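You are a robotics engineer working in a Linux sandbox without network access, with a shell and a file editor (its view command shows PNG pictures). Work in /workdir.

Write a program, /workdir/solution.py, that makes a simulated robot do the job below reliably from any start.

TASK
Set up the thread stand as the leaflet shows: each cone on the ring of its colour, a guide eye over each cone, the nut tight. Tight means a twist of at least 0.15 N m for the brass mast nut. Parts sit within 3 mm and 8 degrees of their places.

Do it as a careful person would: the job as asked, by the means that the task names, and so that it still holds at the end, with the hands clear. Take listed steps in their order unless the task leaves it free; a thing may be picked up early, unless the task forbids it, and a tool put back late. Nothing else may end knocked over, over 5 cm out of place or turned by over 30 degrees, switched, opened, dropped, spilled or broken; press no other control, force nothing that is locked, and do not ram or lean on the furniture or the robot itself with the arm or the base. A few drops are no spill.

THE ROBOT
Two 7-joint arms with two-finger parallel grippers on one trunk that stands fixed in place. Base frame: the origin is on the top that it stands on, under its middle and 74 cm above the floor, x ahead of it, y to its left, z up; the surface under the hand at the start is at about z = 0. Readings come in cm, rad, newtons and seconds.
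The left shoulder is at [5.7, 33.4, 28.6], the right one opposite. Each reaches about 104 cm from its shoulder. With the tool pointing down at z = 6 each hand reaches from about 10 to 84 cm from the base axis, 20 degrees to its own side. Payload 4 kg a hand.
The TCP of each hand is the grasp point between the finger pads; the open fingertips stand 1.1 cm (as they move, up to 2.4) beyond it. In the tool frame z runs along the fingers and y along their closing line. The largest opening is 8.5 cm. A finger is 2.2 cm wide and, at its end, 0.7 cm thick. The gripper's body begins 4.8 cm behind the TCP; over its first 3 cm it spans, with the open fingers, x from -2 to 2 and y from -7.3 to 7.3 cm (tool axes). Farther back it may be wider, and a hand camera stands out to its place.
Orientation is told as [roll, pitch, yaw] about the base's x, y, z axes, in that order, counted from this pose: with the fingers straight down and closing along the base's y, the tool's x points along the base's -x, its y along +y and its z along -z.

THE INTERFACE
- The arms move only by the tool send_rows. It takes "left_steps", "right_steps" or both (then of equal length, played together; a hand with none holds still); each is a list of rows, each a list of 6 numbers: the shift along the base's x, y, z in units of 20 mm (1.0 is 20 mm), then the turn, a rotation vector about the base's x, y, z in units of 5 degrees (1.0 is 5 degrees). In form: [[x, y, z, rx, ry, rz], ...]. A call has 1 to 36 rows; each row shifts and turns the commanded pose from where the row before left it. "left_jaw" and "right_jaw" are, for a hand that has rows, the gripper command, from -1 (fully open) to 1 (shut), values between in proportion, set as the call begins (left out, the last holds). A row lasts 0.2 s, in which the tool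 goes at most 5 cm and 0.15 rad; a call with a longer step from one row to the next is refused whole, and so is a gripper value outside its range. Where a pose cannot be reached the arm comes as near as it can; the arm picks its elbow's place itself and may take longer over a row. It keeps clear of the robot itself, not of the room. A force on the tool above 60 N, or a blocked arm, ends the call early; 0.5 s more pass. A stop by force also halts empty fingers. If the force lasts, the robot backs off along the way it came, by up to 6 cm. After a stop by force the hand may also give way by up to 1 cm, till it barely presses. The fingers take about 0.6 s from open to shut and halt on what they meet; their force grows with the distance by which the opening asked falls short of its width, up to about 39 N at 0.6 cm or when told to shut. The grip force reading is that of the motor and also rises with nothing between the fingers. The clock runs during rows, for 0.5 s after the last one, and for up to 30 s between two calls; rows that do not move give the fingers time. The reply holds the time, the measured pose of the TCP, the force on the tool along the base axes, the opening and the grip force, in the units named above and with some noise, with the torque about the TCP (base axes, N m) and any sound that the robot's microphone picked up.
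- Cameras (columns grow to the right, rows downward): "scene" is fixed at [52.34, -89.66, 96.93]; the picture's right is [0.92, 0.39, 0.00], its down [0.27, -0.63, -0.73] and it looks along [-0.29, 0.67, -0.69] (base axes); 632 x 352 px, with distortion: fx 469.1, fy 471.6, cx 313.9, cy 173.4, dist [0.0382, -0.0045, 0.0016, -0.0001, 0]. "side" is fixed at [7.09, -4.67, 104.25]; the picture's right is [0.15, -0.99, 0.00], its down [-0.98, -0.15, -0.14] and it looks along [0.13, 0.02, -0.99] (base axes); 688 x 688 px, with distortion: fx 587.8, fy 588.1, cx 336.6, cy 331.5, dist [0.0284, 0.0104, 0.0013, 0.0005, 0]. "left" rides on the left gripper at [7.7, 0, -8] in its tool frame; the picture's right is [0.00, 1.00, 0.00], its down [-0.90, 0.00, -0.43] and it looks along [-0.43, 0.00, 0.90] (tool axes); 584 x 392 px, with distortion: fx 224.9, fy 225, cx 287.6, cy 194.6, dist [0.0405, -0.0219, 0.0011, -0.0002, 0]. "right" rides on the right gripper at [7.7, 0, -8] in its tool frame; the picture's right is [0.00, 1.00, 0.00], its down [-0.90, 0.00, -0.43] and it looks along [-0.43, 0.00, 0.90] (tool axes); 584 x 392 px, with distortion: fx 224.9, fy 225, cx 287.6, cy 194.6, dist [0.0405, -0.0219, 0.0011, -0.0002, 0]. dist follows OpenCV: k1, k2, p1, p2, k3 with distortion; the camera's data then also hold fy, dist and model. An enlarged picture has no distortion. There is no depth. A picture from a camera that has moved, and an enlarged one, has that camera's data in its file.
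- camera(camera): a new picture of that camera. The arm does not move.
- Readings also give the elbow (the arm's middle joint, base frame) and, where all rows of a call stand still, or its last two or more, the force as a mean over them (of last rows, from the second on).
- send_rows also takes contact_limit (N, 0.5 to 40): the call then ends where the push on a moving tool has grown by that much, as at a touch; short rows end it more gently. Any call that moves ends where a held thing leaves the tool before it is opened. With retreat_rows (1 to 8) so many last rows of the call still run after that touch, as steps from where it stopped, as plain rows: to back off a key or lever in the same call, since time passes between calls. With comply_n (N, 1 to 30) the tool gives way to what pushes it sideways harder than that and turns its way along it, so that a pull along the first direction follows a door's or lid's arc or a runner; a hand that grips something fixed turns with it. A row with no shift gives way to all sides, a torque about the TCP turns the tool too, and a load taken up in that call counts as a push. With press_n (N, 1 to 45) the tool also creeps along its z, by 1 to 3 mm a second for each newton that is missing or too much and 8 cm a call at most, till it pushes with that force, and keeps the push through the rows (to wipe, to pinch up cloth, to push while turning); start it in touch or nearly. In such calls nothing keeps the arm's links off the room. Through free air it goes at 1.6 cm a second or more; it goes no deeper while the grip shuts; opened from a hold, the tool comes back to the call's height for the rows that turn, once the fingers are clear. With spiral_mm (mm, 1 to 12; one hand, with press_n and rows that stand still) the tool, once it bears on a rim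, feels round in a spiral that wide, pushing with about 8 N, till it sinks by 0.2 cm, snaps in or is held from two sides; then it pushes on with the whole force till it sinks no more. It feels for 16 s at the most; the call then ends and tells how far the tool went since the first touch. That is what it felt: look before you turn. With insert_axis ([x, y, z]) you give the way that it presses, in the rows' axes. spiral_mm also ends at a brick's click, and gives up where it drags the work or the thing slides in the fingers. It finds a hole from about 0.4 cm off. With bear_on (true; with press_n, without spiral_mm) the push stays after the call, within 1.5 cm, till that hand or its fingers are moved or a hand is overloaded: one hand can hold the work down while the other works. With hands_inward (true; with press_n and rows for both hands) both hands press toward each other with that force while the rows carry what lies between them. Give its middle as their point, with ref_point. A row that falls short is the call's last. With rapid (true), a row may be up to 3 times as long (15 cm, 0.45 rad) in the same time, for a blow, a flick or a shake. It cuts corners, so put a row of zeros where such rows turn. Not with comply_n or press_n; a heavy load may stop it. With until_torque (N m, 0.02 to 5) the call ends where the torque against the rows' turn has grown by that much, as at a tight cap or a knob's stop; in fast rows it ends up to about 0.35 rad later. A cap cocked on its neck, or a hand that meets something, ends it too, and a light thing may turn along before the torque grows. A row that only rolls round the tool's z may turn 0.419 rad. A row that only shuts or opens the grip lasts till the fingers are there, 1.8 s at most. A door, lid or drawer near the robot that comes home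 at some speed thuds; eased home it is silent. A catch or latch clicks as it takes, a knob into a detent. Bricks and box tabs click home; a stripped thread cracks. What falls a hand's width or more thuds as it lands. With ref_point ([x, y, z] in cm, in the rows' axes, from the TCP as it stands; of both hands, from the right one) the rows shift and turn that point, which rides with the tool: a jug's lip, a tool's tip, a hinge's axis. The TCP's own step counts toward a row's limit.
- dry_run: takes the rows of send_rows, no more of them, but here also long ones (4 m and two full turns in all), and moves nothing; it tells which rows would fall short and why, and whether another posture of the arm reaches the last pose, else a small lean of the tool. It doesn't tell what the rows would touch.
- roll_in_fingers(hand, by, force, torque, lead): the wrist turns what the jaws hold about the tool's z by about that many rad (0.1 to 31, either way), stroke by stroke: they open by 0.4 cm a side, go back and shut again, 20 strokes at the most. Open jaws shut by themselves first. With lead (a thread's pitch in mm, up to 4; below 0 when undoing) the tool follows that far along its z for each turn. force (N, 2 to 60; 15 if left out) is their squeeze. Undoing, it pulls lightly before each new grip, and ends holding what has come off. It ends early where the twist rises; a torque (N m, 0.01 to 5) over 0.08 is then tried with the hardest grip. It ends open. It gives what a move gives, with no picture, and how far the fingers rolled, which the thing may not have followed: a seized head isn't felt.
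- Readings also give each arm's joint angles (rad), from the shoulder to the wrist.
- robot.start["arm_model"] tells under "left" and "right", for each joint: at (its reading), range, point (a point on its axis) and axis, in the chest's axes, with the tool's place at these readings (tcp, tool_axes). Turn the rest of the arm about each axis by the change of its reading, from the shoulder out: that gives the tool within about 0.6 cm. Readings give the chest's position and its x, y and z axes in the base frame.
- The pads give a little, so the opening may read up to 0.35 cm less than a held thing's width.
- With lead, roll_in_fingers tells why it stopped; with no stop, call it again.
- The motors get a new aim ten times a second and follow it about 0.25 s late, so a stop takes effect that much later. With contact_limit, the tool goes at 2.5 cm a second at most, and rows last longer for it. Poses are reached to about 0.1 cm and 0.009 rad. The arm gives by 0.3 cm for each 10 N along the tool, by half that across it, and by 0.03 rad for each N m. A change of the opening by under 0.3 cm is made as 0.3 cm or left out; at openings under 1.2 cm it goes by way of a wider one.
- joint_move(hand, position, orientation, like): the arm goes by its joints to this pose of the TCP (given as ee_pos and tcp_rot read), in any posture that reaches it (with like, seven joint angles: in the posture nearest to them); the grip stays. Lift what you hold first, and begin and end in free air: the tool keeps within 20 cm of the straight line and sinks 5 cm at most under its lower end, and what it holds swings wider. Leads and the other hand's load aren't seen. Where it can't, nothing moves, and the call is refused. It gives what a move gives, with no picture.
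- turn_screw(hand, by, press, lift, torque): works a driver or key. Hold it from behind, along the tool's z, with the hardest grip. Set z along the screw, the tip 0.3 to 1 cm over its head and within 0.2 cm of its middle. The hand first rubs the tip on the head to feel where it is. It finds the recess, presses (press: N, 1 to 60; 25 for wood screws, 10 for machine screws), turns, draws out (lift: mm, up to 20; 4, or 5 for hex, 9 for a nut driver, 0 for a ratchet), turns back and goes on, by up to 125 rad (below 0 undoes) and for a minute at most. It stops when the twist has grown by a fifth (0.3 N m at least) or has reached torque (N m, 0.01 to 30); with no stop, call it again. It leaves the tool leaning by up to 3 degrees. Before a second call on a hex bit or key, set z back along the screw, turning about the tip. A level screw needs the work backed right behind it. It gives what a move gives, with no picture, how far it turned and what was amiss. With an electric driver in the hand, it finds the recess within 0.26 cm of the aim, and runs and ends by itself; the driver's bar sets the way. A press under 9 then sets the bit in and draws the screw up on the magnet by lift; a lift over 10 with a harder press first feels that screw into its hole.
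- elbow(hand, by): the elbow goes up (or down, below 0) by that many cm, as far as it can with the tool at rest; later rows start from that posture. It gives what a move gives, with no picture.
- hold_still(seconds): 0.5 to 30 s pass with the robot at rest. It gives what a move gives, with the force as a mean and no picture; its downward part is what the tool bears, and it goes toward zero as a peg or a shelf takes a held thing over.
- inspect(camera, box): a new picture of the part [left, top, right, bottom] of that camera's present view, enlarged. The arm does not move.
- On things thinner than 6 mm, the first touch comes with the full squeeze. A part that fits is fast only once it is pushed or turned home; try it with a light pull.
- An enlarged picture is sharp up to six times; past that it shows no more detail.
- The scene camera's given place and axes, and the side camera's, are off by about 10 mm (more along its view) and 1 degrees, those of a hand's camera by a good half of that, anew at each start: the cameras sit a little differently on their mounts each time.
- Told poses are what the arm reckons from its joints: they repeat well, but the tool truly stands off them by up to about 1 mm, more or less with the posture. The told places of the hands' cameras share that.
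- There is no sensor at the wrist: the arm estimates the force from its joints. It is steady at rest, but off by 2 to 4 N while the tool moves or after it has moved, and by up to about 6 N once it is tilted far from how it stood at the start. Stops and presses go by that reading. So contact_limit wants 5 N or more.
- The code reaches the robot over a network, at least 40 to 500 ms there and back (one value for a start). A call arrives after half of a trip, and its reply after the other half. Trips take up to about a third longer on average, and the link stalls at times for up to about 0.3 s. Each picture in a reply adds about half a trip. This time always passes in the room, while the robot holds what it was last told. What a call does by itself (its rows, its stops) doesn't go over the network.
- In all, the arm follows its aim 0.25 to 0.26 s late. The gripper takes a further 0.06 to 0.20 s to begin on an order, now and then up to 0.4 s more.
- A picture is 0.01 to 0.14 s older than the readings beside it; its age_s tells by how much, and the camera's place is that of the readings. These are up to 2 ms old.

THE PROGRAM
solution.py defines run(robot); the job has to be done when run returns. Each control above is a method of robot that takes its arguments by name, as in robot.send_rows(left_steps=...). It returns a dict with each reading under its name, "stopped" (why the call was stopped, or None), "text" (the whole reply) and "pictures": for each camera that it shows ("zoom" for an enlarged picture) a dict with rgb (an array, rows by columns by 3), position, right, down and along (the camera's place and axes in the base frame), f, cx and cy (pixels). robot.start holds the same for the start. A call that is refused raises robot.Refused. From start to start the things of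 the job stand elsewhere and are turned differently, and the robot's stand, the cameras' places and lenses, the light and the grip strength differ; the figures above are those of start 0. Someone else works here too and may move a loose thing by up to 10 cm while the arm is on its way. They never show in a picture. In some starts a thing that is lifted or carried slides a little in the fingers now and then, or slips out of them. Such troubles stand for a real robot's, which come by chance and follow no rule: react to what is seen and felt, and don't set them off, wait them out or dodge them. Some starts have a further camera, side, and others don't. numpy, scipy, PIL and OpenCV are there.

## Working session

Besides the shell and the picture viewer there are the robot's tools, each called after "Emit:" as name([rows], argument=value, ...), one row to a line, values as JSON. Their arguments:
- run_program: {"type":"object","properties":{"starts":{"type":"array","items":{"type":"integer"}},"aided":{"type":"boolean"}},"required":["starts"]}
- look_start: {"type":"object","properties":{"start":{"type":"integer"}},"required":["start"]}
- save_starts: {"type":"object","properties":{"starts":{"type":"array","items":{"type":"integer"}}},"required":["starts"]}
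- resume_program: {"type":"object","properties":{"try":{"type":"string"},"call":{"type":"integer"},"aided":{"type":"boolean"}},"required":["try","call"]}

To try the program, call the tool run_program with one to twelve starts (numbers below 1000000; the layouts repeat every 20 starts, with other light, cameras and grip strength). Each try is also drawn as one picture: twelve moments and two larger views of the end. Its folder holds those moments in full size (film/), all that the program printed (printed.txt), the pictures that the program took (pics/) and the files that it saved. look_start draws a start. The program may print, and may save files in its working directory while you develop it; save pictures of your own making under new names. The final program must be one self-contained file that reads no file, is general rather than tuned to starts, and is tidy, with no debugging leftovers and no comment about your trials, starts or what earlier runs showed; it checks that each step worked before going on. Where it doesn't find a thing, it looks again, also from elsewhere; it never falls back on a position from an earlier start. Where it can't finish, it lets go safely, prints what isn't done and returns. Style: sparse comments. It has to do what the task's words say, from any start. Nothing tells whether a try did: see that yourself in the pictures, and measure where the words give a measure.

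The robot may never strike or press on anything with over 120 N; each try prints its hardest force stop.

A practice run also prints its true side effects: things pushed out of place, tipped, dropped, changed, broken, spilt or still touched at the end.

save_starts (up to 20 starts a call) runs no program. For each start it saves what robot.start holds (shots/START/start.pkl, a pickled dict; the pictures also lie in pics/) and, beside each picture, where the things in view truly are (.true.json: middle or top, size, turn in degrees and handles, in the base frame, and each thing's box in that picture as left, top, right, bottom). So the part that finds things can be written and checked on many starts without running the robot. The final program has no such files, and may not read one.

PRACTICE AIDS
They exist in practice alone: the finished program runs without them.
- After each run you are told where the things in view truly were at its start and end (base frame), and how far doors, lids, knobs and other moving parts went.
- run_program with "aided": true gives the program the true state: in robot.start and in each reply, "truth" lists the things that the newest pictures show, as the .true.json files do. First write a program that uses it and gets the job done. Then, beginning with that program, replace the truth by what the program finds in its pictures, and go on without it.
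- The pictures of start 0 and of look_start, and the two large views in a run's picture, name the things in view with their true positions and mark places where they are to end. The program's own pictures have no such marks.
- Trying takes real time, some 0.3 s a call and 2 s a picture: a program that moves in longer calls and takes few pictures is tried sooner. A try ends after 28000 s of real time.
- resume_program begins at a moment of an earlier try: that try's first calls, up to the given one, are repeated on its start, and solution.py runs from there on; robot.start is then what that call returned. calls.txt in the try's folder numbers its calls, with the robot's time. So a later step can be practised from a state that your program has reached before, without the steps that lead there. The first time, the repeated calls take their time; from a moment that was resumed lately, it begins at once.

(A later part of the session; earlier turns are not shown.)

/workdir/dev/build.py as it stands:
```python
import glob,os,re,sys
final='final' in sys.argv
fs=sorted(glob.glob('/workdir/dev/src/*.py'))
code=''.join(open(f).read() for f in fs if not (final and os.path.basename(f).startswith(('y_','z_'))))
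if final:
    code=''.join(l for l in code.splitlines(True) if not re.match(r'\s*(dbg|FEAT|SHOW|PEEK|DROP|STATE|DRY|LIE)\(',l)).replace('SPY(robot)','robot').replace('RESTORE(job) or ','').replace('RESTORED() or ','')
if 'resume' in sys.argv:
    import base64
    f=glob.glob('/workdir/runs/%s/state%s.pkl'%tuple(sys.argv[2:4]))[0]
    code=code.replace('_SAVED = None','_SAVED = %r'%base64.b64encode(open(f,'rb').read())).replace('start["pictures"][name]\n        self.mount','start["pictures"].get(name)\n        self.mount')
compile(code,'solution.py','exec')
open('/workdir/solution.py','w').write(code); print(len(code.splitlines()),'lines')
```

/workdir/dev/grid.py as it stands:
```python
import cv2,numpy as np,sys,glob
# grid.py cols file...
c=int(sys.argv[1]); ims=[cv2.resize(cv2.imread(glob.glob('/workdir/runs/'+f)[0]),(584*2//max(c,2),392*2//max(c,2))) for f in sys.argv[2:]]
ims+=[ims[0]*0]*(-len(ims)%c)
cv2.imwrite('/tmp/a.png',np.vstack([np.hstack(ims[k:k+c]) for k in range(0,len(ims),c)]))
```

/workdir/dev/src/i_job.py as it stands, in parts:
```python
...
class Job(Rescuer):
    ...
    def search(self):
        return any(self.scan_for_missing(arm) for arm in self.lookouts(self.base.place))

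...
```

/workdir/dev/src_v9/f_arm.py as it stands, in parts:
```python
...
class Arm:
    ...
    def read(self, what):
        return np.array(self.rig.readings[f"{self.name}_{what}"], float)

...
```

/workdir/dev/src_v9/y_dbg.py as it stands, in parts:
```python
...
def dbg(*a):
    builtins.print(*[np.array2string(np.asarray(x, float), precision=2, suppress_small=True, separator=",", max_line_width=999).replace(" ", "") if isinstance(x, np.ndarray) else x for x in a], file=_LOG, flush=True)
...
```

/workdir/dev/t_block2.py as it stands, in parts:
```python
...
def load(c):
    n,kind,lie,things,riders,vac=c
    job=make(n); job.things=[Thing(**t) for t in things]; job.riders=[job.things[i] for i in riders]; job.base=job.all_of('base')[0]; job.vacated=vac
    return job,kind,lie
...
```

```bash
cd /workdir; grep -n -E "^STEP|TROUBLE|DROP|found on|^pick" runs/033_start415/dbg.txt | head -30 | cut -c1-160; grep -B12 -A3 "^DROP" runs/033_start415/dbg.txt | cut -c1-260; python3 - <<'E'
import pickle,glob
for f in sorted(glob.glob('/workdir/runs/033_start415/state*.pkl'),key=lambda f:int(f.split('state')[1][:-4]))[:4]:
    d=pickle.load(open(f,'rb')); print(f,d['parts'][:3],d['arm'],[a[4] for a in d['arms']],[t['place'].round(1).tolist() for t in d['things'] if t['kind']=='washer'])
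E
```

```text
79:STEP washer 154.7 c166 real 181
81:pick washer [24.91,27.36,0.] right [0.,300.]
106:STEP washer 204.2 c191 real 226
107:pick washer [10.35,17.36,0.] right [0.,352.5]
134:STEP washer 239.4 c214 real 263
135:pick washer [15.67,31.94,0.] right [-30.,165.]
148:DROP washer [16.13,31.72,7.01] 4.46 times; it has an f, cx and cy of its own
152:TROUBLE the washer slipped out of the fingers
154:STEP washer 263.0 c229 real 284
158:pick washer [15.63,31.85,0.] left [-30.,172.5]
183:STEP holder 309.8 c263 real 335
184:pick holder [30.49,15.39,0.] left [0.,135.]
209:STEP holder 342.0 c286 real 371
210:pick holder [8.59,-15.48,0.] left [0.,135.]
235:STEP holder 374.2 c309 real 406
236:pick holder [10.68,-22.51,0.] left [36.,67.5]
261:STEP yellow cone 408.0 c332 real 445
262:pick cone [47.88,27.58,0.] left [0.,120.]
289:STEP blue cone 443.4 c355 real 485
290:pick cone [34.54,40.83,0.] left [0.,150.]
317:STEP red cone 478.5 c378 real 525
318:pick cone [31.45,-17.89,0.] left [0.,52.5]
344:STEP mast 508.9 c401 real 558
347:pick mast [45.47,13.9,0.8] left [0.,88.02]
371:STEP guide 545.1 c429 real 614
372:pick guide [27.35,-30.85,0.] left [0.,76.11]
397:STEP nut 582.5 c453 real 657
398:pick nut [14.72,-1.15,0.] left [0.,127.5]
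420:STEP screw down 610.8 c474 real 685
428:STEP confirm nut 787.0 c481 real 1327
    move right [15.99,31.86,16.,-3.4,-0.52] miss [0.,0.01,-0.13] [-4.08,1.51,0.71] F [2.2,-3.9,2.4] sag 0 E [18.,1.,51.] j [-0.67,1.44] o 7.08  
  fit washer  [15.66,31.77,-0.] yaw 0.000 match 1.00 #49 c217
    move right [15.97,31.68,15.99,2.88,-0.52] miss [0.03,0.04,-0.1] [-3.76,-0.65,3.2] F [2.1,-3.6,2.3] sag 0 E [18.,0.,51.] j [-0.67,1.44] o 7.08  
    move right [15.97,31.68,4.61,2.88,-0.52] miss [-0.03,0.05,0.02] [-3.76,-0.65,3.2] F [1.8,-1.7,3.] sag 0 E [19.,3.,46.] j [-0.68,1.25] o 7.08  
  fit washer  [15.7,31.77,0.04] yaw 0.000 match 0.78 #50 c220
    move right [16.02,31.69,2.49,2.88,-0.52] miss [0.02,0.05,-0.05] [-2.41,1.06,3.71] F [2.9,-0.4,1.9] sag 0 E [19.,3.,45.] j [-0.69,1.22] o 7.08  
    move right [16.02,31.7,2.48,2.88,-0.52] miss [0.07,-0.01,-0.05] [3.05,4.69,-5.54] F [1.6,0.1,2.3] sag 0 E [20.,3.,45.] j [-0.69,1.21] o 5.0 stopped in row 3 (right hand): the held thing left the tool; the commanded pose is now the measured one 
    move right [16.09,31.69,2.43,2.87,-0.53] miss [-0.01,0.,-0.06] [1.67,-0.46,-0.] F [2.,-0.1,2.4] sag 0 E [20.,3.,45.] j [-0.69,1.21] o 5.0 stopped in row 3 (right hand): the held thing left the tool; the commanded pose is now the measured one 
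  gripped 5.0 2.9
    move right [16.08,31.69,6.99,2.87,-0.53] miss [0.05,0.03,0.02] [2.5,-0.68,-0.5] F [1.7,-0.3,2.1] sag 0 E [19.,2.,48.] j [-0.67,1.27] o 4.91 stopped in row 6 (right hand): the held thing left the tool; the commanded pose is now the measured one 
  hold washer [0.26,-0.13,-0.] [0.8,1.44,0.] sq 4.53 match 0.06 #51 c225
  hold washer [-0.18,0.32,0.42] [0.81,40.89,-0.02] sq 4.81 match 0.26 #52 c225
DROP washer [16.13,31.72,7.01] 4.46 times; it has an f, cx and cy of its own
  picture #53
  picture #54
    move right [16.13,31.72,7.01,2.87,-0.53] miss [0.,0.,-0.01] [2.5,-0.69,-0.] F [1.7,-0.4,2.1] sag 0 E [19.,2.,48.] j [-0.67,1.27] o 7.0  
/workdir/runs/033_start415/state166.pkl [(None, ''), (None, ''), (None, '')] left [False, True] [[15.7, 31.9, 0.0], [10.4, 17.4, 0.0], [24.9, 27.4, 0.0]]
/workdir/runs/033_start415/state191.pkl [(14, ''), (None, ''), (None, '')] right [True, False] [[15.7, 31.9, 0.0], [10.4, 17.4, 0.0], [37.1, -4.9, 1.4]]
/workdir/runs/033_start415/state214.pkl [(14, ''), (11, ''), (None, '')] right [True, False] [[15.7, 31.9, 0.0], [31.7, 2.8, 1.5], [37.1, -4.9, 1.4]]
/workdir/runs/033_start415/state229.pkl [(13, ''), (10, ''), (None, '')] right [True, False] [[31.7, 2.8, 1.5], [37.1, -4.9, 1.4]]
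```

```bash
cd /workdir; cat > dev/t_slips.py <<'E'
import glob,re,sys,collections
st=collections.defaultdict(lambda:[0,0,0,0])
for f in sorted(glob.glob('/workdir/runs/0*_start*/dbg.txt')):
    run=int(f.split('/')[-2][:3])
    if run<int(sys.argv[1]) or run in (22,23,24,25,29,30,31): continue
    txt=open(f).read()
    for m in re.finditer(r'^pick (\w+) \S+ (\w+) \[([-\d.]+),.*?(?=^pick |^STEP |\Z)',txt,re.S|re.M):
        b=m.group(0)
        if 'gripped' not in b: continue
        k=(m.group(1),float(m.group(3)))
        st[k][0]+=1; st[k][1]+='DROP' in b; st[k][2]+='left the tool' in b
        st[k][3]+='left the tool' in b.split('gripped')[0]
for k in sorted(st): print(k,'picks %d drops %d left %d at-close %d'%tuple(st[k]))
E
python3 dev/t_slips.py 16
```

```text
('cone', -15.0) picks 5 drops 1 left 1 at-close 0
('cone', -8.0) picks 2 drops 0 left 0 at-close 0
('cone', 0.0) picks 219 drops 21 left 12 at-close 0
('cone', 8.0) picks 19 drops 1 left 1 at-close 0
('cone', 15.0) picks 6 drops 0 left 0 at-close 0
('cone', 22.0) picks 2 drops 0 left 0 at-close 0
('cone', 29.0) picks 2 drops 0 left 0 at-close 0
('guide', -30.0) picks 5 drops 2 left 2 at-close 0
('guide', -22.0) picks 2 drops 1 left 1 at-close 0
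('guide', -15.0) picks 1 drops 1 left 1 at-close 0
('guide', -8.0) picks 5 drops 0 left 0 at-close 0
('guide', 0.0) picks 75 drops 2 left 2 at-close 0
('guide', 8.0) picks 2 drops 0 left 0 at-close 0
('guide', 22.0) picks 2 drops 0 left 0 at-close 0
('guide', 29.0) picks 1 drops 0 left 0 at-close 0
('guide', 36.0) picks 2 drops 1 left 1 at-close 0
('guide', 44.0) picks 1 drops 0 left 0 at-close 0
('holder', -30.0) picks 7 drops 0 left 0 at-close 0
('holder', -22.0) picks 9 drops 2 left 1 at-close 0
('holder', -15.0) picks 7 drops 0 left 0 at-close 0
('holder', -8.0) picks 17 drops 0 left 0 at-close 0
('holder', 0.0) picks 143 drops 3 left 3 at-close 0
('holder', 8.0) picks 16 drops 0 left 0 at-close 0
('holder', 15.0) picks 16 drops 0 left 0 at-close 0
('holder', 22.0) picks 13 drops 0 left 0 at-close 0
('holder', 29.0) picks 3 drops 0 left 0 at-close 0
('holder', 36.0) picks 4 drops 0 left 0 at-close 0
('holder', 44.0) picks 6 drops 0 left 0 at-close 0
('mast', 0.0) picks 75 drops 1 left 1 at-close 0
('mast', 8.0) picks 2 drops 0 left 0 at-close 0
('nut', -30.0) picks 5 drops 0 left 0 at-close 0
('nut', -15.0) picks 1 drops 0 left 0 at-close 0
('nut', 0.0) picks 74 drops 0 left 0 at-close 0
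('washer', -30.0) picks 10 drops 2 left 5 at-close 4
('washer', -22.0) picks 5 drops 0 left 2 at-close 2
('washer', -15.0) picks 10 drops 2 left 6 at-close 4
('washer', -8.0) picks 29 drops 4 left 14 at-close 5
('washer', 0.0) picks 171 drops 9 left 48 at-close 21
('washer', 8.0) picks 10 drops 0 left 2 at-close 0
('washer', 15.0) picks 9 drops 0 left 5 at-close 2
('washer', 22.0) picks 11 drops 1 left 4 at-close 3
('washer', 44.0) picks 3 drops 0 left 2 at-close 2
```

```bash
cd /workdir; python3 - <<'E'
import glob,re
for f in sorted(glob.glob('/workdir/runs/0*_start*/dbg.txt')):
    run=int(f.split('/')[-2][:3])
    if run<16 or run in (22,23,24,25,29,30,31): continue
    txt=open(f).read()
    for m in re.finditer(r'^pick (\w+) (\S+) (\w+) \[([-\d.]+),.*?(?=^pick |^STEP |\Z)',txt,re.S|re.M):
        b=m.group(0)
        if 'gripped' not in b: continue
        if m.group(1)=='guide' and (abs(float(m.group(4)))>10 or 'DROP' in b):
            d=re.search(r'DROP \w+ (\S+)',b); g=re.search(r'gripped (.*)',b)
            h=re.findall(r'hold guide (\S+) (\S+) sq \S+ match (\S+)',b)
            print(f.split('/')[-2],m.group(2),m.group(4),g.group(1),'DROP '+d.group(1) if d else '',h[:1],h[-1:])
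E
```

```text
016_start204 [17.05,-48.06,0.] 22. 2.65 22.9  [('[0.15,-0.04,-0.03]', '[0.9,0.95,8.27]', '0.92')] [('[0.15,-0.04,-0.03]', '[0.9,0.95,8.27]', '0.92')]
016_start214 [11.74,-45.1,0.] -30. 2.75 32.1 DROP [35.44,-38.72,16.85] [] []
016_start219 [26.25,-43.75,0.] -15. 2.62 32.5 DROP [26.27,-43.71,11.24] [('[-0.08,-0.06,0.01]', '[-5.2,2.83,-3.56]', '0.98')] [('[-0.08,-0.06,0.01]', '[-5.2,2.83,-3.56]', '0.98')]
016_start219 [25.95,-43.54,0.] 22. 2.42 34.4  [('[0.03,-0.02,0.]', '[2.61,4.03,-1.27]', '0.89')] [('[0.03,-0.02,0.]', '[2.61,4.03,-1.27]', '0.89')]
016_start219 [25.96,-43.54,0.] 29. 2.62 32.6  [('[0.03,-0.08,-0.02]', '[0.38,0.91,-7.12]', '0.94')] [('[0.03,-0.08,-0.02]', '[0.38,0.91,-7.12]', '0.94')]
016_start219 [25.92,-43.62,0.] -22. 2.42 34.2 DROP [26.25,-43.41,6.87] [] []
016_start219 [26.21,-43.61,0.] -22. 2.42 34.8  [('[0.07,-0.15,0.08]', '[-1.31,-6.38,1.38]', '0.92')] [('[0.07,-0.15,0.08]', '[-1.31,-6.38,1.38]', '0.92')]
017_start224 [16.91,-47.98,0.] 36. 2.39 32.9  [('[-0.08,-0.01,0.05]', '[-3.18,12.69,2.98]', '0.87')] [('[0.06,0.,-0.]', '[-0.68,-6.1,2.23]', '0.93')]
017_start234 [11.75,-45.13,0.] -30. 2.73 28.2  [('[0.03,0.05,0.02]', '[1.98,-13.96,-1.17]', '0.99')] [('[-0.13,-0.04,0.09]', '[-0.81,5.13,-0.5]', '0.90')]
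019_start264 [17.,-47.88,0.] 36. 2.4 27.9 DROP [30.32,-28.09,7.83] [('[0.04,-0.05,-0.08]', '[-2.39,7.56,0.84]', '0.76')] [('[0.08,-0.06,-0.03]', '[-7.19,-17.28,-3.84]', '0.78')]
019_start274 [11.71,-45.11,0.] -30. 2.77 31.7 DROP [11.71,-45.65,7.24] [] []
019_start274 [11.37,-44.85,0.] 44. 2.48 30.9  [('[0.3,-0.04,-0.04]', '[-0.01,-0.48,-218.18]', '0.98')] [('[0.01,0.01,0.]', '[-1.77,-1.84,-2.42]', '0.96')]
020_start294 [11.9,-45.04,0.] -30. 2.77 30.4  [('[-0.06,-0.02,0.]', '[9.2,4.55,2.81]', '0.94')] [('[-0.,0.17,0.02]', '[2.13,-0.67,-7.1]', '0.88')]
021_start322 [34.84,-22.16,0.] 0. 2.39 32.2 DROP [34.91,-22.29,5.93] [] []
021_start326 [29.25,20.91,0.] 0. 2.41 37. DROP [29.27,21.04,7.45] [] []
026_start354 [11.69,-45.11,0.] -30. 2.4 31.  [('[-0.14,-0.06,0.03]', '[-0.2,0.49,155.63]', '0.88')] [('[0.54,-0.56,0.19]', '[4.13,69.93,162.84]', '0.43')]
```

```bash
cd /workdir; python3 - <<'E'
import pickle,numpy as np
d=pickle.load(open('/workdir/runs/033_start415/state214.pkl','rb'))
i=[k for k,t in enumerate(d['things']) if t['kind']=='washer' and t['place'][2]==0][0]
print(i,d['base'],d['parts'])
o=d['things'].pop(i)['place']
d['parts']=[(None if p is None else p-(p>i),c) for p,c in d['parts']]
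seat=np.array([27.7,-5.7,6.4])
d['extra'].update(last_seen=[seat,o],lost_at=[np.array([24.,0,0]),seat,o],way_out=0.0)
d['arms']=[(a[0],a[1],None,None,*a[4:]) for a in d['arms']]
pickle.dump(d,open('/workdir/runs/033_start415/state999.pkl','wb'))
E
python3 dev/build.py resume 033_start415 999
```

```text
8 0 [(14, ''), (11, ''), (None, ''), (None, ''), (None, ''), (None, ''), (None, 'yellow'), (None, 'blue'), (None, 'red'), (None, ''), (None, ''), (None, '')]
2118 lines
```

Emit:
resume_program(try="032_start415", call=262)

```text
start 415: the program ran to its end; ended at 1822 s after 1232 calls; force stops 0; side effects: none; picture: runs/034_start415/film.png
truly, at the start (base frame, cm): thread stand base middle [32.2, -2.6, 2.7], turned 5.0 degrees; felt washer middle [10.3, 17.3, 0.4], turned -131.0 degrees; cone holder middle [8.5, -15.4, 1.7], turned 43.0 degrees; felt washer middle [15.6, 31.8, 0.4], turned -56.0 degrees; cone holder middle [30.4, 15.3, 1.7], turned -119.0 degrees; felt washer middle [24.8, 27.4, 0.4], turned 81.0 degrees; cone holder middle [10.6, -22.5, 1.7], turned -32.0 degrees; blue thread cone middle [34.4, 40.8, 5.0], turned -41.0 degrees; red thread cone middle [31.4, -17.9, 5.0], turned 0.0 degrees; yellow thread cone middle [47.7, 27.4, 5.0], turned -179.0 degrees; stand mast middle [45.4, 13.9, 10.1], turned -122.0 degrees; thread guide middle [26.0, -30.5, 0.8], turned 76.0 degrees; brass mast nut middle [14.6, -1.2, 0.7], turned 59.0 degrees; green thread cone middle [48.0, -17.0, 5.0], turned 90.0 degrees; leaflet middle [63.0, 0.9, 13.3], turned -87.0 degrees; mast block middle [45.4, 13.9, 1.8], turned -122.0 degrees
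truly, at the end (base frame, cm): 
Trying again: no washer was found.
Trying again: the washer had fallen.
Trying again: the washer had fallen.
Trying again: the washer had fallen.
Trying again: the washer had fallen.
Trying again: the washer had fallen.
Trying again: the washer had fallen.
Trying again: the washer had fallen.
Trying again: the washer had fallen.
Trying again: the washer does not go on.
Giving up: too many attempts failed.
Not done: fitting the washer, fitting the holder, fitting the holder, fitting the holder, fitting the yellow cone, fitting the blue cone, fitting the red cone, fitting the mast, fitting the guide, fitting the nut, tightening the nut, setting the guide's eyes over the cones.
```

```bash
cd /workdir; grep -v -E "^    move|^    dry|lookout|^  fit (cone|base)" runs/034_start415/dbg.txt | cut -c1-170 | head -90
```

```text
STEP washer 290.0 c214 real 213
  fit washer  [27.5,-5.28,1.84] yaw -0.437 match 0.22 #1 c228
  candidate [-12.31,49.13,2.55,0.24,0.82,-0.51] 0.64
  LIE washer [-12.31,49.13,2.55] tilt 0 az 0 score 0.00 views 3 #2 c241
  candidate [26.02,60.67,5.2,-0.72,0.42,-0.55] 0.63
    ELBOW wall gap 73.4 sag 17.4
    ELBOW raised, wall gap 64.5 sag now 0.2 [0.02,-0.02,-0.]
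  LIE washer [26.02,60.67,5.2] tilt 0 az 0 score 0.00 views 3 #3 c255
  candidate [25.86,61.8,4.47,-0.64,0.17,-0.75] 0.61
  candidate [50.09,15.31,2.16,0.06,0.69,0.72] 0.72
    ELBOW wall gap 74.8 sag 11.6
    ELBOW raised, wall gap 64.0 sag now 0.7 [-0.01,0.04,0.03]
  LIE washer [49.52,17.36,3.92] tilt 96 az -49 score 0.16 views 3 #4 c278
  candidate [24.1,-8.61,1.86,0.46,0.3,-0.84] 0.71
  LIE washer [24.09,-8.55,1.58] tilt 25 az -138 score 0.42 views 3 #5 c290
  candidate [49.84,11.99,5.83,-0.13,-0.72,-0.68] 0.69
  LIE washer [49.02,14.55,2.74] tilt 107 az 17 score 0.08 views 3 #6 c302
  candidate [-0.25,5.16,2.8,0.38,0.46,0.8] 0.64
  LIE washer [-0.25,5.16,2.8] tilt 0 az 0 score 0.00 views 2 #7 c311
  candidate [24.13,-8.74,2.02,0.39,0.38,-0.84] 0.76
  candidate [24.13,-9.04,3.45,-0.51,-0.38,0.77] 0.76
  candidate [27.78,-11.72,2.87,0.32,0.93,0.15] 0.63
  LIE washer [27.9,-12.18,3.2] tilt 108 az -122 score 0.43 views 3 #8 c342
  candidate [24.19,-8.72,1.8,-0.3,0.18,-0.94] 0.75
  candidate [24.09,-8.79,2.01,-0.48,-0.3,0.82] 0.75
  candidate [-4.64,4.22,3.1,-0.87,-0.,0.5] 0.73
  LIE washer [-4.64,4.22,3.1] tilt 0 az 0 score 0.00 views 2 #9 c367
  candidate [38.46,-30.47,4.25,0.27,0.72,-0.64] 0.71
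    ELBOW wall gap 54.3 sag 20.0
    ELBOW raised, wall gap 64.1 sag now 2.6 [-0.08,-0.12,0.06]
  LIE washer [38.46,-30.47,4.25] tilt 0 az 0 score 0.00 views 2 #10 c396
  candidate [38.15,1.36,5.24,-0.64,0.65,0.4] 0.70
  LIE washer [40.23,2.54,2.78] tilt 98 az 27 score 0.06 views 3 #11 c408
  candidate [40.81,-0.77,1.82,-0.47,0.04,-0.88] 0.60
  LIE washer [40.81,-0.77,1.82] tilt 0 az 0 score 0.00 views 3 #12 c420
  fit washer  [42.98,77.98,0.] yaw 0.000 match 0.28 #13 c429
  fit washer  [41.46,68.62,0.] yaw 0.000 match 0.13 #14 c430
  fit washer  [48.85,-46.9,0.] yaw 0.000 match 0.27 #15 c431
  candidate [24.38,-7.4,3.31,-0.9,-0.39,0.2] 0.48
  candidate [40.99,-1.23,2.92,-0.9,0.01,-0.43] 0.76
  candidate [39.98,-0.17,5.13,-0.91,-0.03,-0.41] 0.75
  candidate [38.11,0.72,4.09,0.04,-0.76,0.65] 0.74
  candidate [-4.54,-3.74,2.17,-0.42,0.58,0.7] 0.67
  LIE washer [-4.54,-3.74,2.17] tilt 0 az 0 score 0.00 views 2 #16 c457
  candidate [38.71,35.08,3.01,-0.02,0.78,0.62] 0.65
  LIE washer [38.71,35.08,3.01] tilt 0 az 0 score 0.00 views 3 #17 c469
  candidate [28.64,-35.83,4.55,0.97,0.25,0.02] 0.69
  LIE washer [27.72,-33.73,2.71] tilt 77 az 5 score 0.35 views 3 #18 c492
  candidate [28.64,-34.03,2.71,-1.,-0.06,0.02] 0.55
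  candidate [48.82,-19.96,2.85,0.53,-0.81,-0.25] 0.46
  candidate [48.75,-20.03,3.02,0.54,-0.81,-0.24] 0.45
  candidate [48.18,-20.92,4.61,-0.53,0.81,0.24] 0.44
  candidate [28.83,-33.62,2.98,-0.99,0.13,0.08] 0.41
  fit washer  [50.05,17.09,0.] yaw 0.000 match 0.18 #19 c501
  candidate [24.21,-8.56,1.77,0.4,0.33,-0.86] 0.79
  candidate [24.56,-8.55,2.89,-0.43,-0.35,0.83] 0.78
  candidate [52.81,-12.37,2.96,0.96,0.06,0.26] 0.70
  LIE washer [54.32,-11.59,3.22] tilt 77 az -56 score 0.24 views 3 #20 c514
  candidate [51.52,-13.36,4.59,-0.86,0.44,-0.28] 0.48
  candidate [-10.39,3.64,5.06,-0.57,-0.51,0.64] 0.75
  LIE washer [-10.39,3.64,5.06] tilt 0 az 0 score 0.00 views 3 #21 c559
  candidate [28.03,-8.32,3.96,-0.28,0.73,-0.63] 0.71
  LIE washer [25.44,-8.65,2.98] tilt 109 az -167 score 0.45 views 3 #22 c571
  candidate [23.54,-8.63,2.21,0.19,-0.71,0.68] 0.65
  candidate [5.2,9.85,4.04,0.3,0.42,-0.86] 0.63
  LIE washer [3.36,12.2,3.49] tilt 39 az 124 score 0.22 views 3 #23 c583
  candidate [-11.58,20.59,2.74,0.88,0.16,0.45] 0.60
  LIE washer [-11.58,20.59,2.74] tilt 0 az 0 score 0.00 views 3 #24 c595
  fit washer  [69.53,-61.67,0.] yaw 0.000 match 0.24 #25 c607
  fit washer  [68.71,-69.52,0.] yaw 0.000 match 0.17 #26 c608
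  candidate [28.01,-36.49,4.62,0.94,-0.32,0.13] 0.12
  candidate [28.02,-35.72,2.81,-0.96,0.,-0.26] 0.12
  candidate [24.59,-9.49,2.05,0.39,0.51,-0.77] 0.69
  candidate [24.59,-9.49,2.04,0.38,0.51,-0.77] 0.69
  candidate [14.66,-31.32,6.,-0.75,-0.32,0.58] 0.60
  LIE washer [14.66,-31.32,6.] tilt 0 az 0 score 0.00 views 2 #27 c630
  candidate [12.22,-31.5,2.69,-0.76,-0.29,0.58] 0.59
  candidate [10.53,-29.17,3.45,0.39,0.87,-0.29] 0.59
  candidate [9.34,-26.51,2.45,-0.4,0.69,0.61] 0.58
  fit washer  [45.58,76.21,0.] yaw 0.000 match 0.19 #28 c641
  fit washer  [45.57,68.6,0.] yaw 0.000 match 0.18 #29 c642
  fit washer  [50.01,18.24,0.] yaw 0.000 match 0.12 #30 c643
  candidate [35.23,41.58,2.91,-0.95,0.29,-0.12] 0.63
  LIE washer [34.53,42.57,4.02] tilt 72 az 88 score 0.28 views 3 #31 c656
  candidate [34.92,41.79,5.69,0.99,-0.13,-0.] 0.59
  candidate [33.61,40.5,2.9,0.17,0.98,-0.13] 0.55
  candidate [33.65,43.31,3.14,0.62,-0.78,0.07] 0.54
  candidate [34.7,41.52,0.91,0.08,0.02,1.] 0.33
  candidate [46.78,31.18,3.93,0.05,-0.94,0.35] 0.33
    ELBOW wall gap 64.7 sag 10.3
```

```bash
cd /workdir; grep -E "LIE washer \[2[345]\.[0-9]*,-[789]|righting|gripped|peek|TROUBLE|^pick|inserted|hold" runs/034_start415/dbg.txt | cut -c1-170 | head -70; cat dev/t_lie.py
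```

```text
  LIE washer [24.09,-8.55,1.58] tilt 25 az -138 score 0.42 views 3 #5 c290
  LIE washer [25.44,-8.65,2.98] tilt 109 az -167 score 0.45 views 3 #22 c571
TROUBLE no washer was found
  LIE washer [24.13,-8.6,1.63] tilt 29 az -141 score 0.66 views 3 #42 c858
  righting left [24.,-8.7,3.46] [39.09,-5.,24.04] 7
  gripped 4.96 3.1
  peek gripped #43 c873 []
  peek put #44 c878 []
TROUBLE the washer had fallen
  righting left [18.62,-15.95,2.31] [141.52,5.,7.31] 8
  gripped 4.96 3.4
  peek gripped #47 c924 []
  peek put #48 c929 []
TROUBLE the washer had fallen
  righting left [18.73,-15.97,2.41] [171.95,5.,7.86] 8
  gripped 4.89 3.4
  peek gripped #51 c975 []
  peek put #52 c980 []
TROUBLE the washer had fallen
  righting left [18.9,-16.14,2.49] [96.71,-5.,-2.86] 9
  gripped 4.96 3.4
  peek gripped #55 c1027 []
  peek put #56 c1032 []
TROUBLE the washer had fallen
  righting left [18.81,-15.46,2.3] [99.12,15.,18.09] 8
  gripped 5.0 3.6
  peek gripped #59 c1078 []
  peek put #60 c1083 []
TROUBLE the washer had fallen
  righting left [18.85,-16.14,2.32] [141.8,-5.,-2.59] 9
  gripped 5.0 4.1
  peek gripped #63 c1131 []
  peek put #64 c1136 []
TROUBLE the washer had fallen
  righting right [19.37,-15.91,2.44] [4.97,15.,14.57] 6
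  gripped 4.91 6.9
  peek gripped #67 c1181 []
  peek put #68 c1186 []
TROUBLE the washer had fallen
  righting right [19.55,-16.22,2.14] [-23.87,25.,23.47] 6
  gripped 4.96 2.9
  peek gripped #73 c1314 []
  peek put #74 c1320 []
TROUBLE the washer had fallen
pick washer [10.19,17.45,0.] right [0.,217.5]
  gripped 5.08 8.8
  hold washer [-0.03,0.12,0.] [-1.02,-0.92,0.] sq 4.98 match 0.79 #78 c1403
  hold washer [0.2,0.14,-0.35] [-1.66,-60.44,-0.07] sq 5.17 match 0.96 #79 c1403
  hold washer [-0.01,-0.05,0.] [-0.74,-0.59,0.] sq 5.18 match 0.96 #81 c1407
  hold washer [0.01,0.05,0.] [-1.04,-2.72,0.] sq 5.20 match 0.92 #83 c1411
  hold washer [0.12,-0.04,-0.] [0.11,0.58,-0.] sq 5.17 match 0.41 #84 c1414
  hold washer [-0.02,-0.08,0.96] [0.4,-441.62,0.12] sq 5.06 match 0.83 #85 c1414
  inserted: short 3.55 F [1.5,-2.9,-0.2]
  peek stuck #86 c1416 []
  hold washer [0.,-0.,-0.] [0.46,0.22,-0.] sq 4.96 match 0.77 #88 c1420
  hold washer [0.05,0.01,-0.19] [-0.59,-39.26,-0.03] sq 5.07 match 0.94 #89 c1420
  inserted: short 0.76 F [-1.5,-2.8,1.3]
  peek stuck #90 c1424 []
  hold washer [0.09,0.,0.] [1.92,-2.68,0.] sq 5.08 match 0.77 #92 c1428
  hold washer [0.1,0.,0.01] [1.62,-74.11,0.06] sq 5.07 match 0.88 #93 c1428
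  inserted: short 0.77 F [0.3,4.8,4.8]
  peek stuck #94 c1432 []
TROUBLE the washer does not go on
  hold washer [-0.01,-0.13,-0.] [-0.67,-0.3,0.] sq 4.60 match 0.38 #95 c1438
  hold washer [-0.1,-0.1,-0.63] [0.35,168.74,-0.04] sq 4.86 match 0.74 #96 c1438
END ['fitting the washer', 'fitting the holder', 'fitting the holder', 'fitting the holder', 'fitting the yellow cone', 'fitting the blue cone', 'fitting the red cone', '
import sys,time; sys.path.insert(0,'/workdir/dev')
from data import *; from fallen_data import *
from multiprocessing import Pool
S=src(); globals().update({k:v for k,v in S.items() if not k.startswith('__')})
FS=sorted(glob.glob('/workdir/runs/%s*/lie*.pkl'%sys.argv[1]))
def job_of(e):
    job=Rescuer.__new__(Rescuer); job.things=[Thing(**t) for t in e['things']]; job.leaflets=e['leaflets']; job.base=job.all_of('base')[0]
    return job
def one(f):
    e=pickle.load(open(f,'rb'))
    if e['kind'] not in sys.argv[2:] or len(e['near'])<2: return None
    job=job_of(e); views=[unpack(S,w) for w in e['near']]; full=unpack(S,e['full'])
    step=Step(e['kind'],'',None,0,e['colour'])
    found=job.lies_in(views,full,step,e['place'],3)
    lie,sc=found[0] if found else (np.r_[e['place'],0,0,1],0)
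    t=e['true']; err=lie[:3]-t['centre'] if t else np.full(3,99)
    return np.linalg.norm((e['place']-t['centre'])[:2])<3, sc, "%s %s %s old %.2f new %.2f at %s err %s tilt %.0f true %d"%(f.split('/')[-2][9:],f[-7:-4],e['kind'],e['score'],sc,lie[:3],err,np.degrees(np.arccos(lie[5])),t['tilt'])
if __name__=='__main__':
    R=[r for r in Pool(2).map(one,FS) if r]
    for r in R:
        if r[0]: print('T',r[2])
    for r in sorted([r for r in R if not r[0]],key=lambda r:-r[1])[:12]: print('F',r[2])
```

```bash
cd /workdir; P=034_start415; python3 dev/grid.py 3 $P/fit043a.jpg $P/fit044a.jpg $P/fit047a.jpg $P/fit048a.jpg $P/fit074a.jpg $P/fit079a.jpg $P/fit083a.jpg $P/fit085a.jpg $P/fit086a.jpg $P/fit089a.jpg $P/fit090a.jpg $P/fit094a.jpg; sed -n '/^pick washer/,$p' runs/$P/dbg.txt | cut -c1-200 | grep -v dry | head -50
```

```text
pick washer [10.19,17.45,0.] right [0.,217.5]
    move right [10.19,17.45,15.72,-2.49,0.] miss [-0.04,-0.07,-0.05] [0.79,0.61,3.09] F [0.9,-2.3,0.1] sag 3 E [20.,-9.,60.] j [0.54,1.12] o 7.0  
  fit washer  [10.2,17.37,0.01] yaw 0.000 match 0.86 #76 c1395
    move right [10.2,17.37,15.72,-2.49,0.] miss [0.03,0.08,0.04] [2.38,1.83,3.09] F [1.2,-2.3,-0.1] sag 3 E [21.,-9.,60.] j [0.54,1.12] o 7.0  
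    move right [10.2,17.37,4.34,-2.49,0.] miss [0.01,-0.04,0.] [2.38,1.83,3.09] F [-1.3,1.1,-0.2] sag 3 E [21.,-4.,55.] j [0.67,0.86] o 7.0  
  fit washer  [10.13,17.35,0.03] yaw 0.000 match 0.78 #77 c1398
    move right [10.13,17.35,2.22,-2.49,0.] miss [-0.01,-0.,0.03] [2.38,1.83,3.09] F [-0.5,0.3,0.6] sag 3 E [21.,-3.,54.] j [0.69,0.82] o 7.0  
    move right [10.13,17.35,2.22,-2.49,-0.] miss [0.04,-0.03,-0.06] [1.21,-1.59,-5.52] F [-0.8,0.4,-0.1] sag 3 E [21.,-3.,54.] j [0.69,0.82] o 5.0 stopped in row 3 (right hand): the held thing left th
    move right [10.17,17.32,2.16,-2.49,0.] miss [0.01,-0.01,0.02] [-0.,0.,-0.] F [-0.3,0.4,0.5] sag 3 E [21.,-3.,54.] j [0.68,0.82] o 5.08 stopped in row 3 (right hand): the held thing left the tool; 
  gripped 5.08 8.8
    move right [10.18,17.31,6.72,-2.49,0.] miss [-0.03,-0.02,0.07] [-0.,0.,-0.] F [-2.6,-2.6,-0.7] sag 3 E [21.,-5.,57.] j [0.62,0.91] o 4.91  
  hold washer [-0.03,0.12,0.] [-1.02,-0.92,0.] sq 4.98 match 0.79 #78 c1403
  hold washer [0.2,0.14,-0.35] [-1.66,-60.44,-0.07] sq 5.17 match 0.96 #79 c1403
    let down [4.5,4.5,4.5,4.5,4.5,4.5,4.5,7.5,8.5,8.5,8.5,6.9]
    move right [27.8,-5.6,9.44,-2.92,0.07] miss [-0.02,-0.06,0.02] [1.24,3.65,-2.48] F [-0.4,-2.,-1.6] sag 1 E [24.,-25.,66.] j [0.59,0.59] o 4.91  
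  fit base  [32.23,-2.54,0.05] yaw -0.437 match 1.00 #80 c1406
  hold washer [-0.01,-0.05,0.] [-0.74,-0.59,0.] sq 5.18 match 0.96 #81 c1407
    move right [27.83,-5.59,9.44,-2.92,0.07] miss [0.02,0.01,0.02] [-0.84,3.83,-2.12] F [-0.7,-2.9,-1.3] sag 1 E [24.,-24.,66.] j [0.59,0.6] o 4.91  
    move right [27.83,-5.59,8.99,-2.92,0.07] miss [-0.03,-0.03,0.] [-0.84,3.83,-1.12] F [-0.7,-3.5,-0.1] sag 1 E [24.,-24.,66.] j [0.6,0.58] o 4.91  
  fit base  [32.23,-2.58,0.07] yaw -0.438 match 1.00 #82 c1410
  hold washer [0.01,0.05,0.] [-1.04,-2.72,0.] sq 5.20 match 0.92 #83 c1411
    move right [27.82,-5.58,8.4,-2.93,0.07] miss [0.02,-0.03,0.03] [-1.47,-2.62,-2.04] F [-0.6,-3.5,-0.4] sag 1 E [24.,-24.,65.] j [0.63,0.56] o 4.91  
    move right [27.82,-5.58,3.7,-2.93,0.07] miss [0.06,-0.05,2.92] [-1.47,-2.62,-2.04] F [2.2,-2.6,0.1] sag 1 E [25.,-22.,65.] j [0.68,0.5] o 5.0 stopped in row 9 (right hand): the held thing left the
  hold washer [0.12,-0.04,-0.] [0.11,0.58,-0.] sq 5.17 match 0.41 #84 c1414
  hold washer [-0.02,-0.08,0.96] [0.4,-441.62,0.12] sq 5.06 match 0.83 #85 c1414
    move right [27.82,-5.58,3.7,-2.93,0.07] miss [0.07,-0.05,2.89] [0.48,-2.19,-1.89] F [1.5,-2.9,-0.2] sag 1 E [25.,-22.,65.] j [0.68,0.5] o 5.08 stopped in row 3 (right hand): the force on the tool 
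  inserted: short 3.55 F [1.5,-2.9,-0.2]
  peek stuck #86 c1416 []
    move right [27.82,-5.59,9.,-2.93,0.07] miss [0.07,-0.07,0.03] [-1.47,-2.62,-2.04] F [0.1,-1.6,0.2] sag 1 E [24.,-24.,66.] j [0.6,0.58] o 4.89  
    move right [27.82,-5.58,9.,-2.93,0.07] miss [0.06,-0.08,0.] [-1.9,-0.66,-2.04] F [0.,-1.5,0.] sag 1 E [24.,-24.,66.] j [0.6,0.58] o 4.89  
  fit base  [32.24,-2.56,0.04] yaw -0.437 match 0.99 #87 c1419
  hold washer [0.,-0.,-0.] [0.46,0.22,-0.] sq 4.96 match 0.77 #88 c1420
  hold washer [0.05,0.01,-0.19] [-0.59,-39.26,-0.03] sq 5.07 match 0.94 #89 c1420
    move right [27.13,-5.79,7.42,-2.93,0.57] miss [-0.02,0.01,-0.03] [-0.22,-6.82,-2.58] F [-3.,0.3,-0.8] sag 0 E [12.,-12.,65.] j [1.84,0.6] o 4.89  
    move right [27.13,-5.79,2.72,-2.93,0.57] miss [-0.03,0.04,1.04] [-0.23,-6.82,-4.58] F [-1.4,-0.4,-0.3] sag 3 E [24.,-9.,58.] j [1.89,0.98] o 4.89 stopped in row 17 (right hand): the force on the t
    spiral ut the tool's z of: [0.0, -6.283]
the right tool went since the first touch: [-0.03, 0.01, 0.01]
chest position: [0.01, 0.02, 28.56]
chest axes: [[1.0, 0.0, 0.0], [0.0, 1.0, 0.0], [0.0, 0.0, 1.0]]
stopped in row 3 (right hand): the held thing left the tool; the commanded pose is now the measured one
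  inserted: short 0.76 F [-1.5,-2.8,1.3]
  peek stuck #90 c1424 []
    move right [27.07,-5.74,8.02,-2.93,0.58] miss [-0.01,0.03,-0.03] [-1.42,-1.33,-0.] F [-3.1,-2.1,-0.4] sag 2 E [21.,-14.,63.] j [1.71,0.89] o 4.89  
    move right [27.13,-5.79,8.02,-2.93,0.57] miss [-0.02,0.,-0.08] [-0.23,-6.82,-4.58] F [-3.6,-2.1,-0.1] sag 2 E [21.,-14.,63.] j [1.71,0.89] o 4.89  
  fit base  [32.13,-2.57,0.04] yaw -0.440 match 0.99 #91 c1427
  hold washer [0.09,0.,0.] [1.92,-2.68,0.] sq 5.08 match 0.77 #92 c1428
  hold washer [0.1,0.,0.01] [1.62,-74.11,0.06] sq 5.07 match 0.88 #93 c1428
    move right [26.98,-5.78,7.36,-2.93,0.65] miss [0.,0.01,-0.08] [4.38,2.3,0.07] F [-3.9,-2.3,-0.7] sag 6 E [27.,-11.,58.] j [1.74,1.23] o 4.89  
    move right [26.98,-5.78,2.66,-2.93,0.65] miss [0.02,0.05,1.07] [0.14,-0.66,-2.57] F [-3.3,-1.3,-1.6] sag 22 E [39.,-8.,38.] j [1.78,1.89] o 4.89 stopped in row 17 (right hand): the force on the to
    spiral 4, 6 at its end (1 is at the shoulder); short by 0.0 cm and 0.0 rad)
```

View /tmp/a.png

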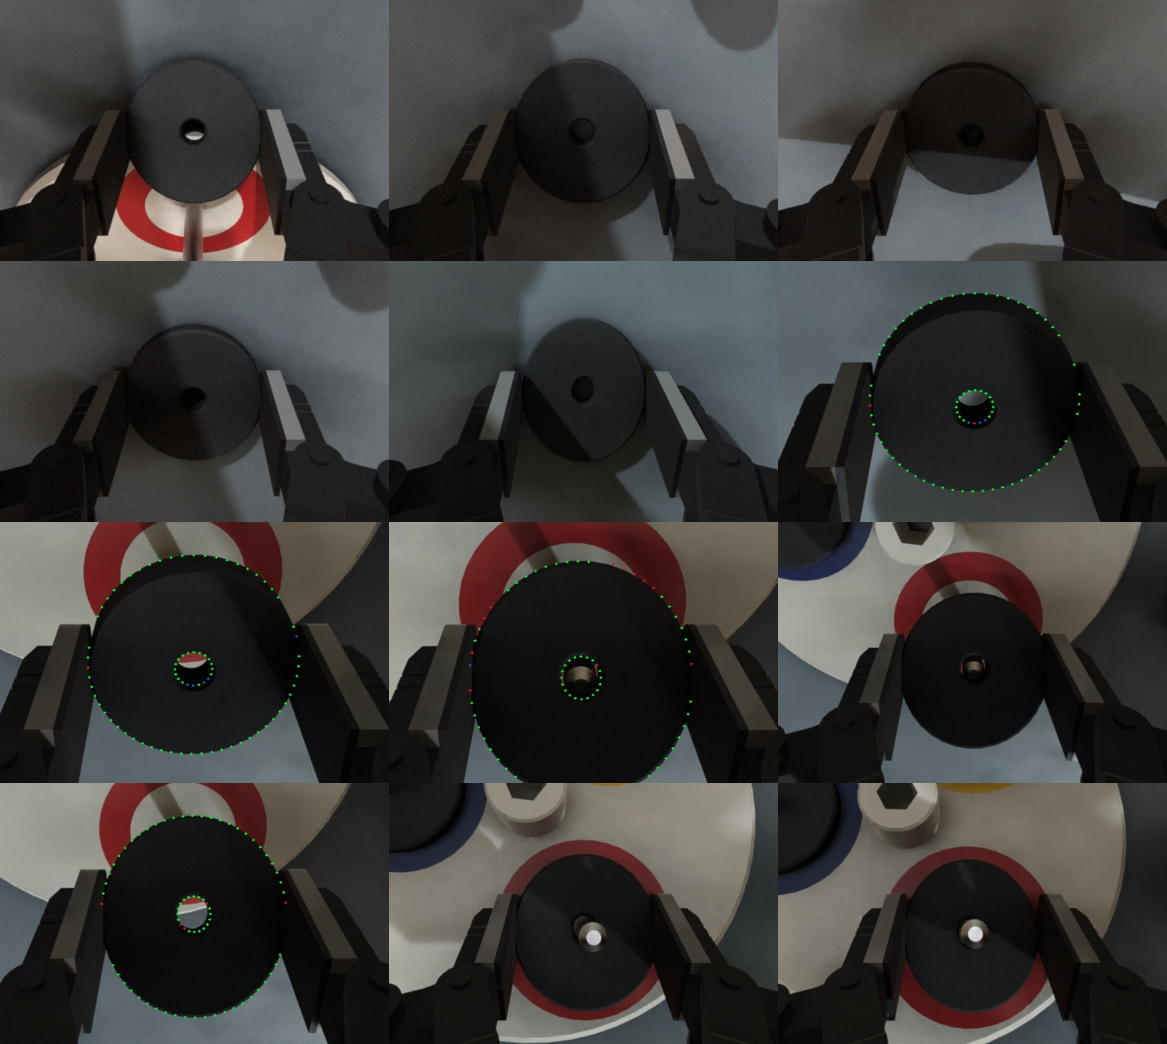

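```bash
cd /workdir/dev; cat data.py fallen_data.py | head -60; python3 - <<'E'
import glob,pickle,collections
c=collections.Counter()
for f in glob.glob('/workdir/runs/*/lie*.pkl'):
    e=pickle.load(open(f,'rb')); c[f.split('/')[-2],e['kind'],e['true'] is not None]+=1
print(sorted(c.items()))
E
nproc
```

```text
import glob,pickle,cv2,numpy as np,sys,os
sys.path.insert(0,os.path.dirname(__file__))
np.set_printoptions(suppress=True,precision=2,linewidth=170)
def src(*parts):
    ns={'__name__':'builtins'}
    fs=sorted(glob.glob('/workdir/dev/src/*.py'))
    code=''.join(open(f).read() for f in fs if not os.path.basename(f).startswith(('y_','z_')))
    exec(compile(code,'/tmp/all.py','exec'),ns); open('/tmp/all.py','w').write(code)
    ns['dbg']=lambda *a:None; ns['WALL']=lambda p:99
    return ns
def surveys():
    for f in sorted(glob.glob('/workdir/runs/00[67]_*/log.pkl')):
        d=pickle.load(open(f,'rb'))
        for e in d['log']: e['pic']['rgb']=cv2.imdecode(e['pic']['rgb'],1)
        yield f.split('/')[-2],d
def load_fit(S,run,n):
    d=pickle.load(open(glob.glob('/workdir/runs/%s*/fit%03d.pkl'%(run,n))[0],'rb')); vs=[]
    for w in d['views']:
        v=S['View'].__new__(S['View']); vars(v).update(w); v.rgb=cv2.imdecode(w['png'],1).astype(np.float32); vs.append(v)
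    return vs,S['Frame'](d['place'],d['axes'],d['match']),d['rows']
def overlay(v,fr,rows,gain=1):
    im=(v.rgb*gain).clip(0,255).astype(np.uint8).copy()
    for u in v.project(fr.points(rows[:,:3])): cv2.circle(im,tuple(np.round(u*16).astype(int)),14,(255,0,255),-1,cv2.LINE_AA,4)
    return im
import json,glob,cv2,numpy as np,re,os
def pics(run,lo=0,hi=99999):
    for f in sorted(glob.glob('/workdir/runs/%s/pics/*.json'%run),key=lambda f:int(os.path.basename(f).split('_')[0])):
        n=int(os.path.basename(f).split('_')[0])
        if lo<=n<=hi and not f.endswith('true.json'): yield n,f
def load(f):
    d=json.load(open(f)); d['rgb']=cv2.imread(f[:-5]+'.png')[:,:,::-1]; return d
import pickle
def unpack(S,w):
    v=S['View'].__new__(S['View']); vars(v).update(w); v.rgb=cv2.imdecode(w['png'],1).astype(np.float32); return v
def cases(S,pat='022_*'):
    out=[]
    for f in sorted(glob.glob('/workdir/runs/%s/fallen.pkl'%pat)):
        for e in pickle.load(open(f,'rb')):
            e['run']=f.split('/')[-2][9:]; e['full']=unpack(S,e['full']); e['near']=[unpack(S,w) for w in e['near']]; out.append(e)
    return out
[(('023_start340', 'cone', True), 1), (('023_start340', 'holder', True), 4), (('023_start341', 'cone', True), 1), (('023_start341', 'holder', True), 24), (('023_start342', 'cone', True), 3), (('023_start342', 'holder', True), 67), (('023_start342', 'washer', True), 8), (('023_start343', 'cone', True), 2), (('023_start343', 'holder', True), 11), (('023_start343', 'washer', True), 10), (('025_start344', 'cone', True), 1), (('025_start344', 'holder', True), 4), (('025_start345', 'cone', True), 1), (('025_start345', 'holder', True), 4), (('025_start346', 'cone', True), 5), (('025_start346', 'holder', True), 10), (('025_start346', 'washer', True), 3), (('025_start347',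 'cone', True), 2), (('025_start347', 'holder', True), 4), (('025_start347', 'washer', True), 3), (('025_start348', 'cone', True), 3), (('025_start348', 'holder', True), 5), (('025_start348', 'washer', True), 12), (('025_start349', 'cone', True), 3), (('025_start349', 'holder', True), 4), (('025_start349', 'washer', True), 1), (('028_start380', 'cone', True), 3), (('028_start380', 'holder', True), 2), (('028_start384', 'cone', True), 4), (('028_start393', 'cone', True), 6), (('030_start369', 'cone', False), 10), (('031_start369', 'cone', False), 3), (('034_start415', 'washer', False), 36)]
2
```

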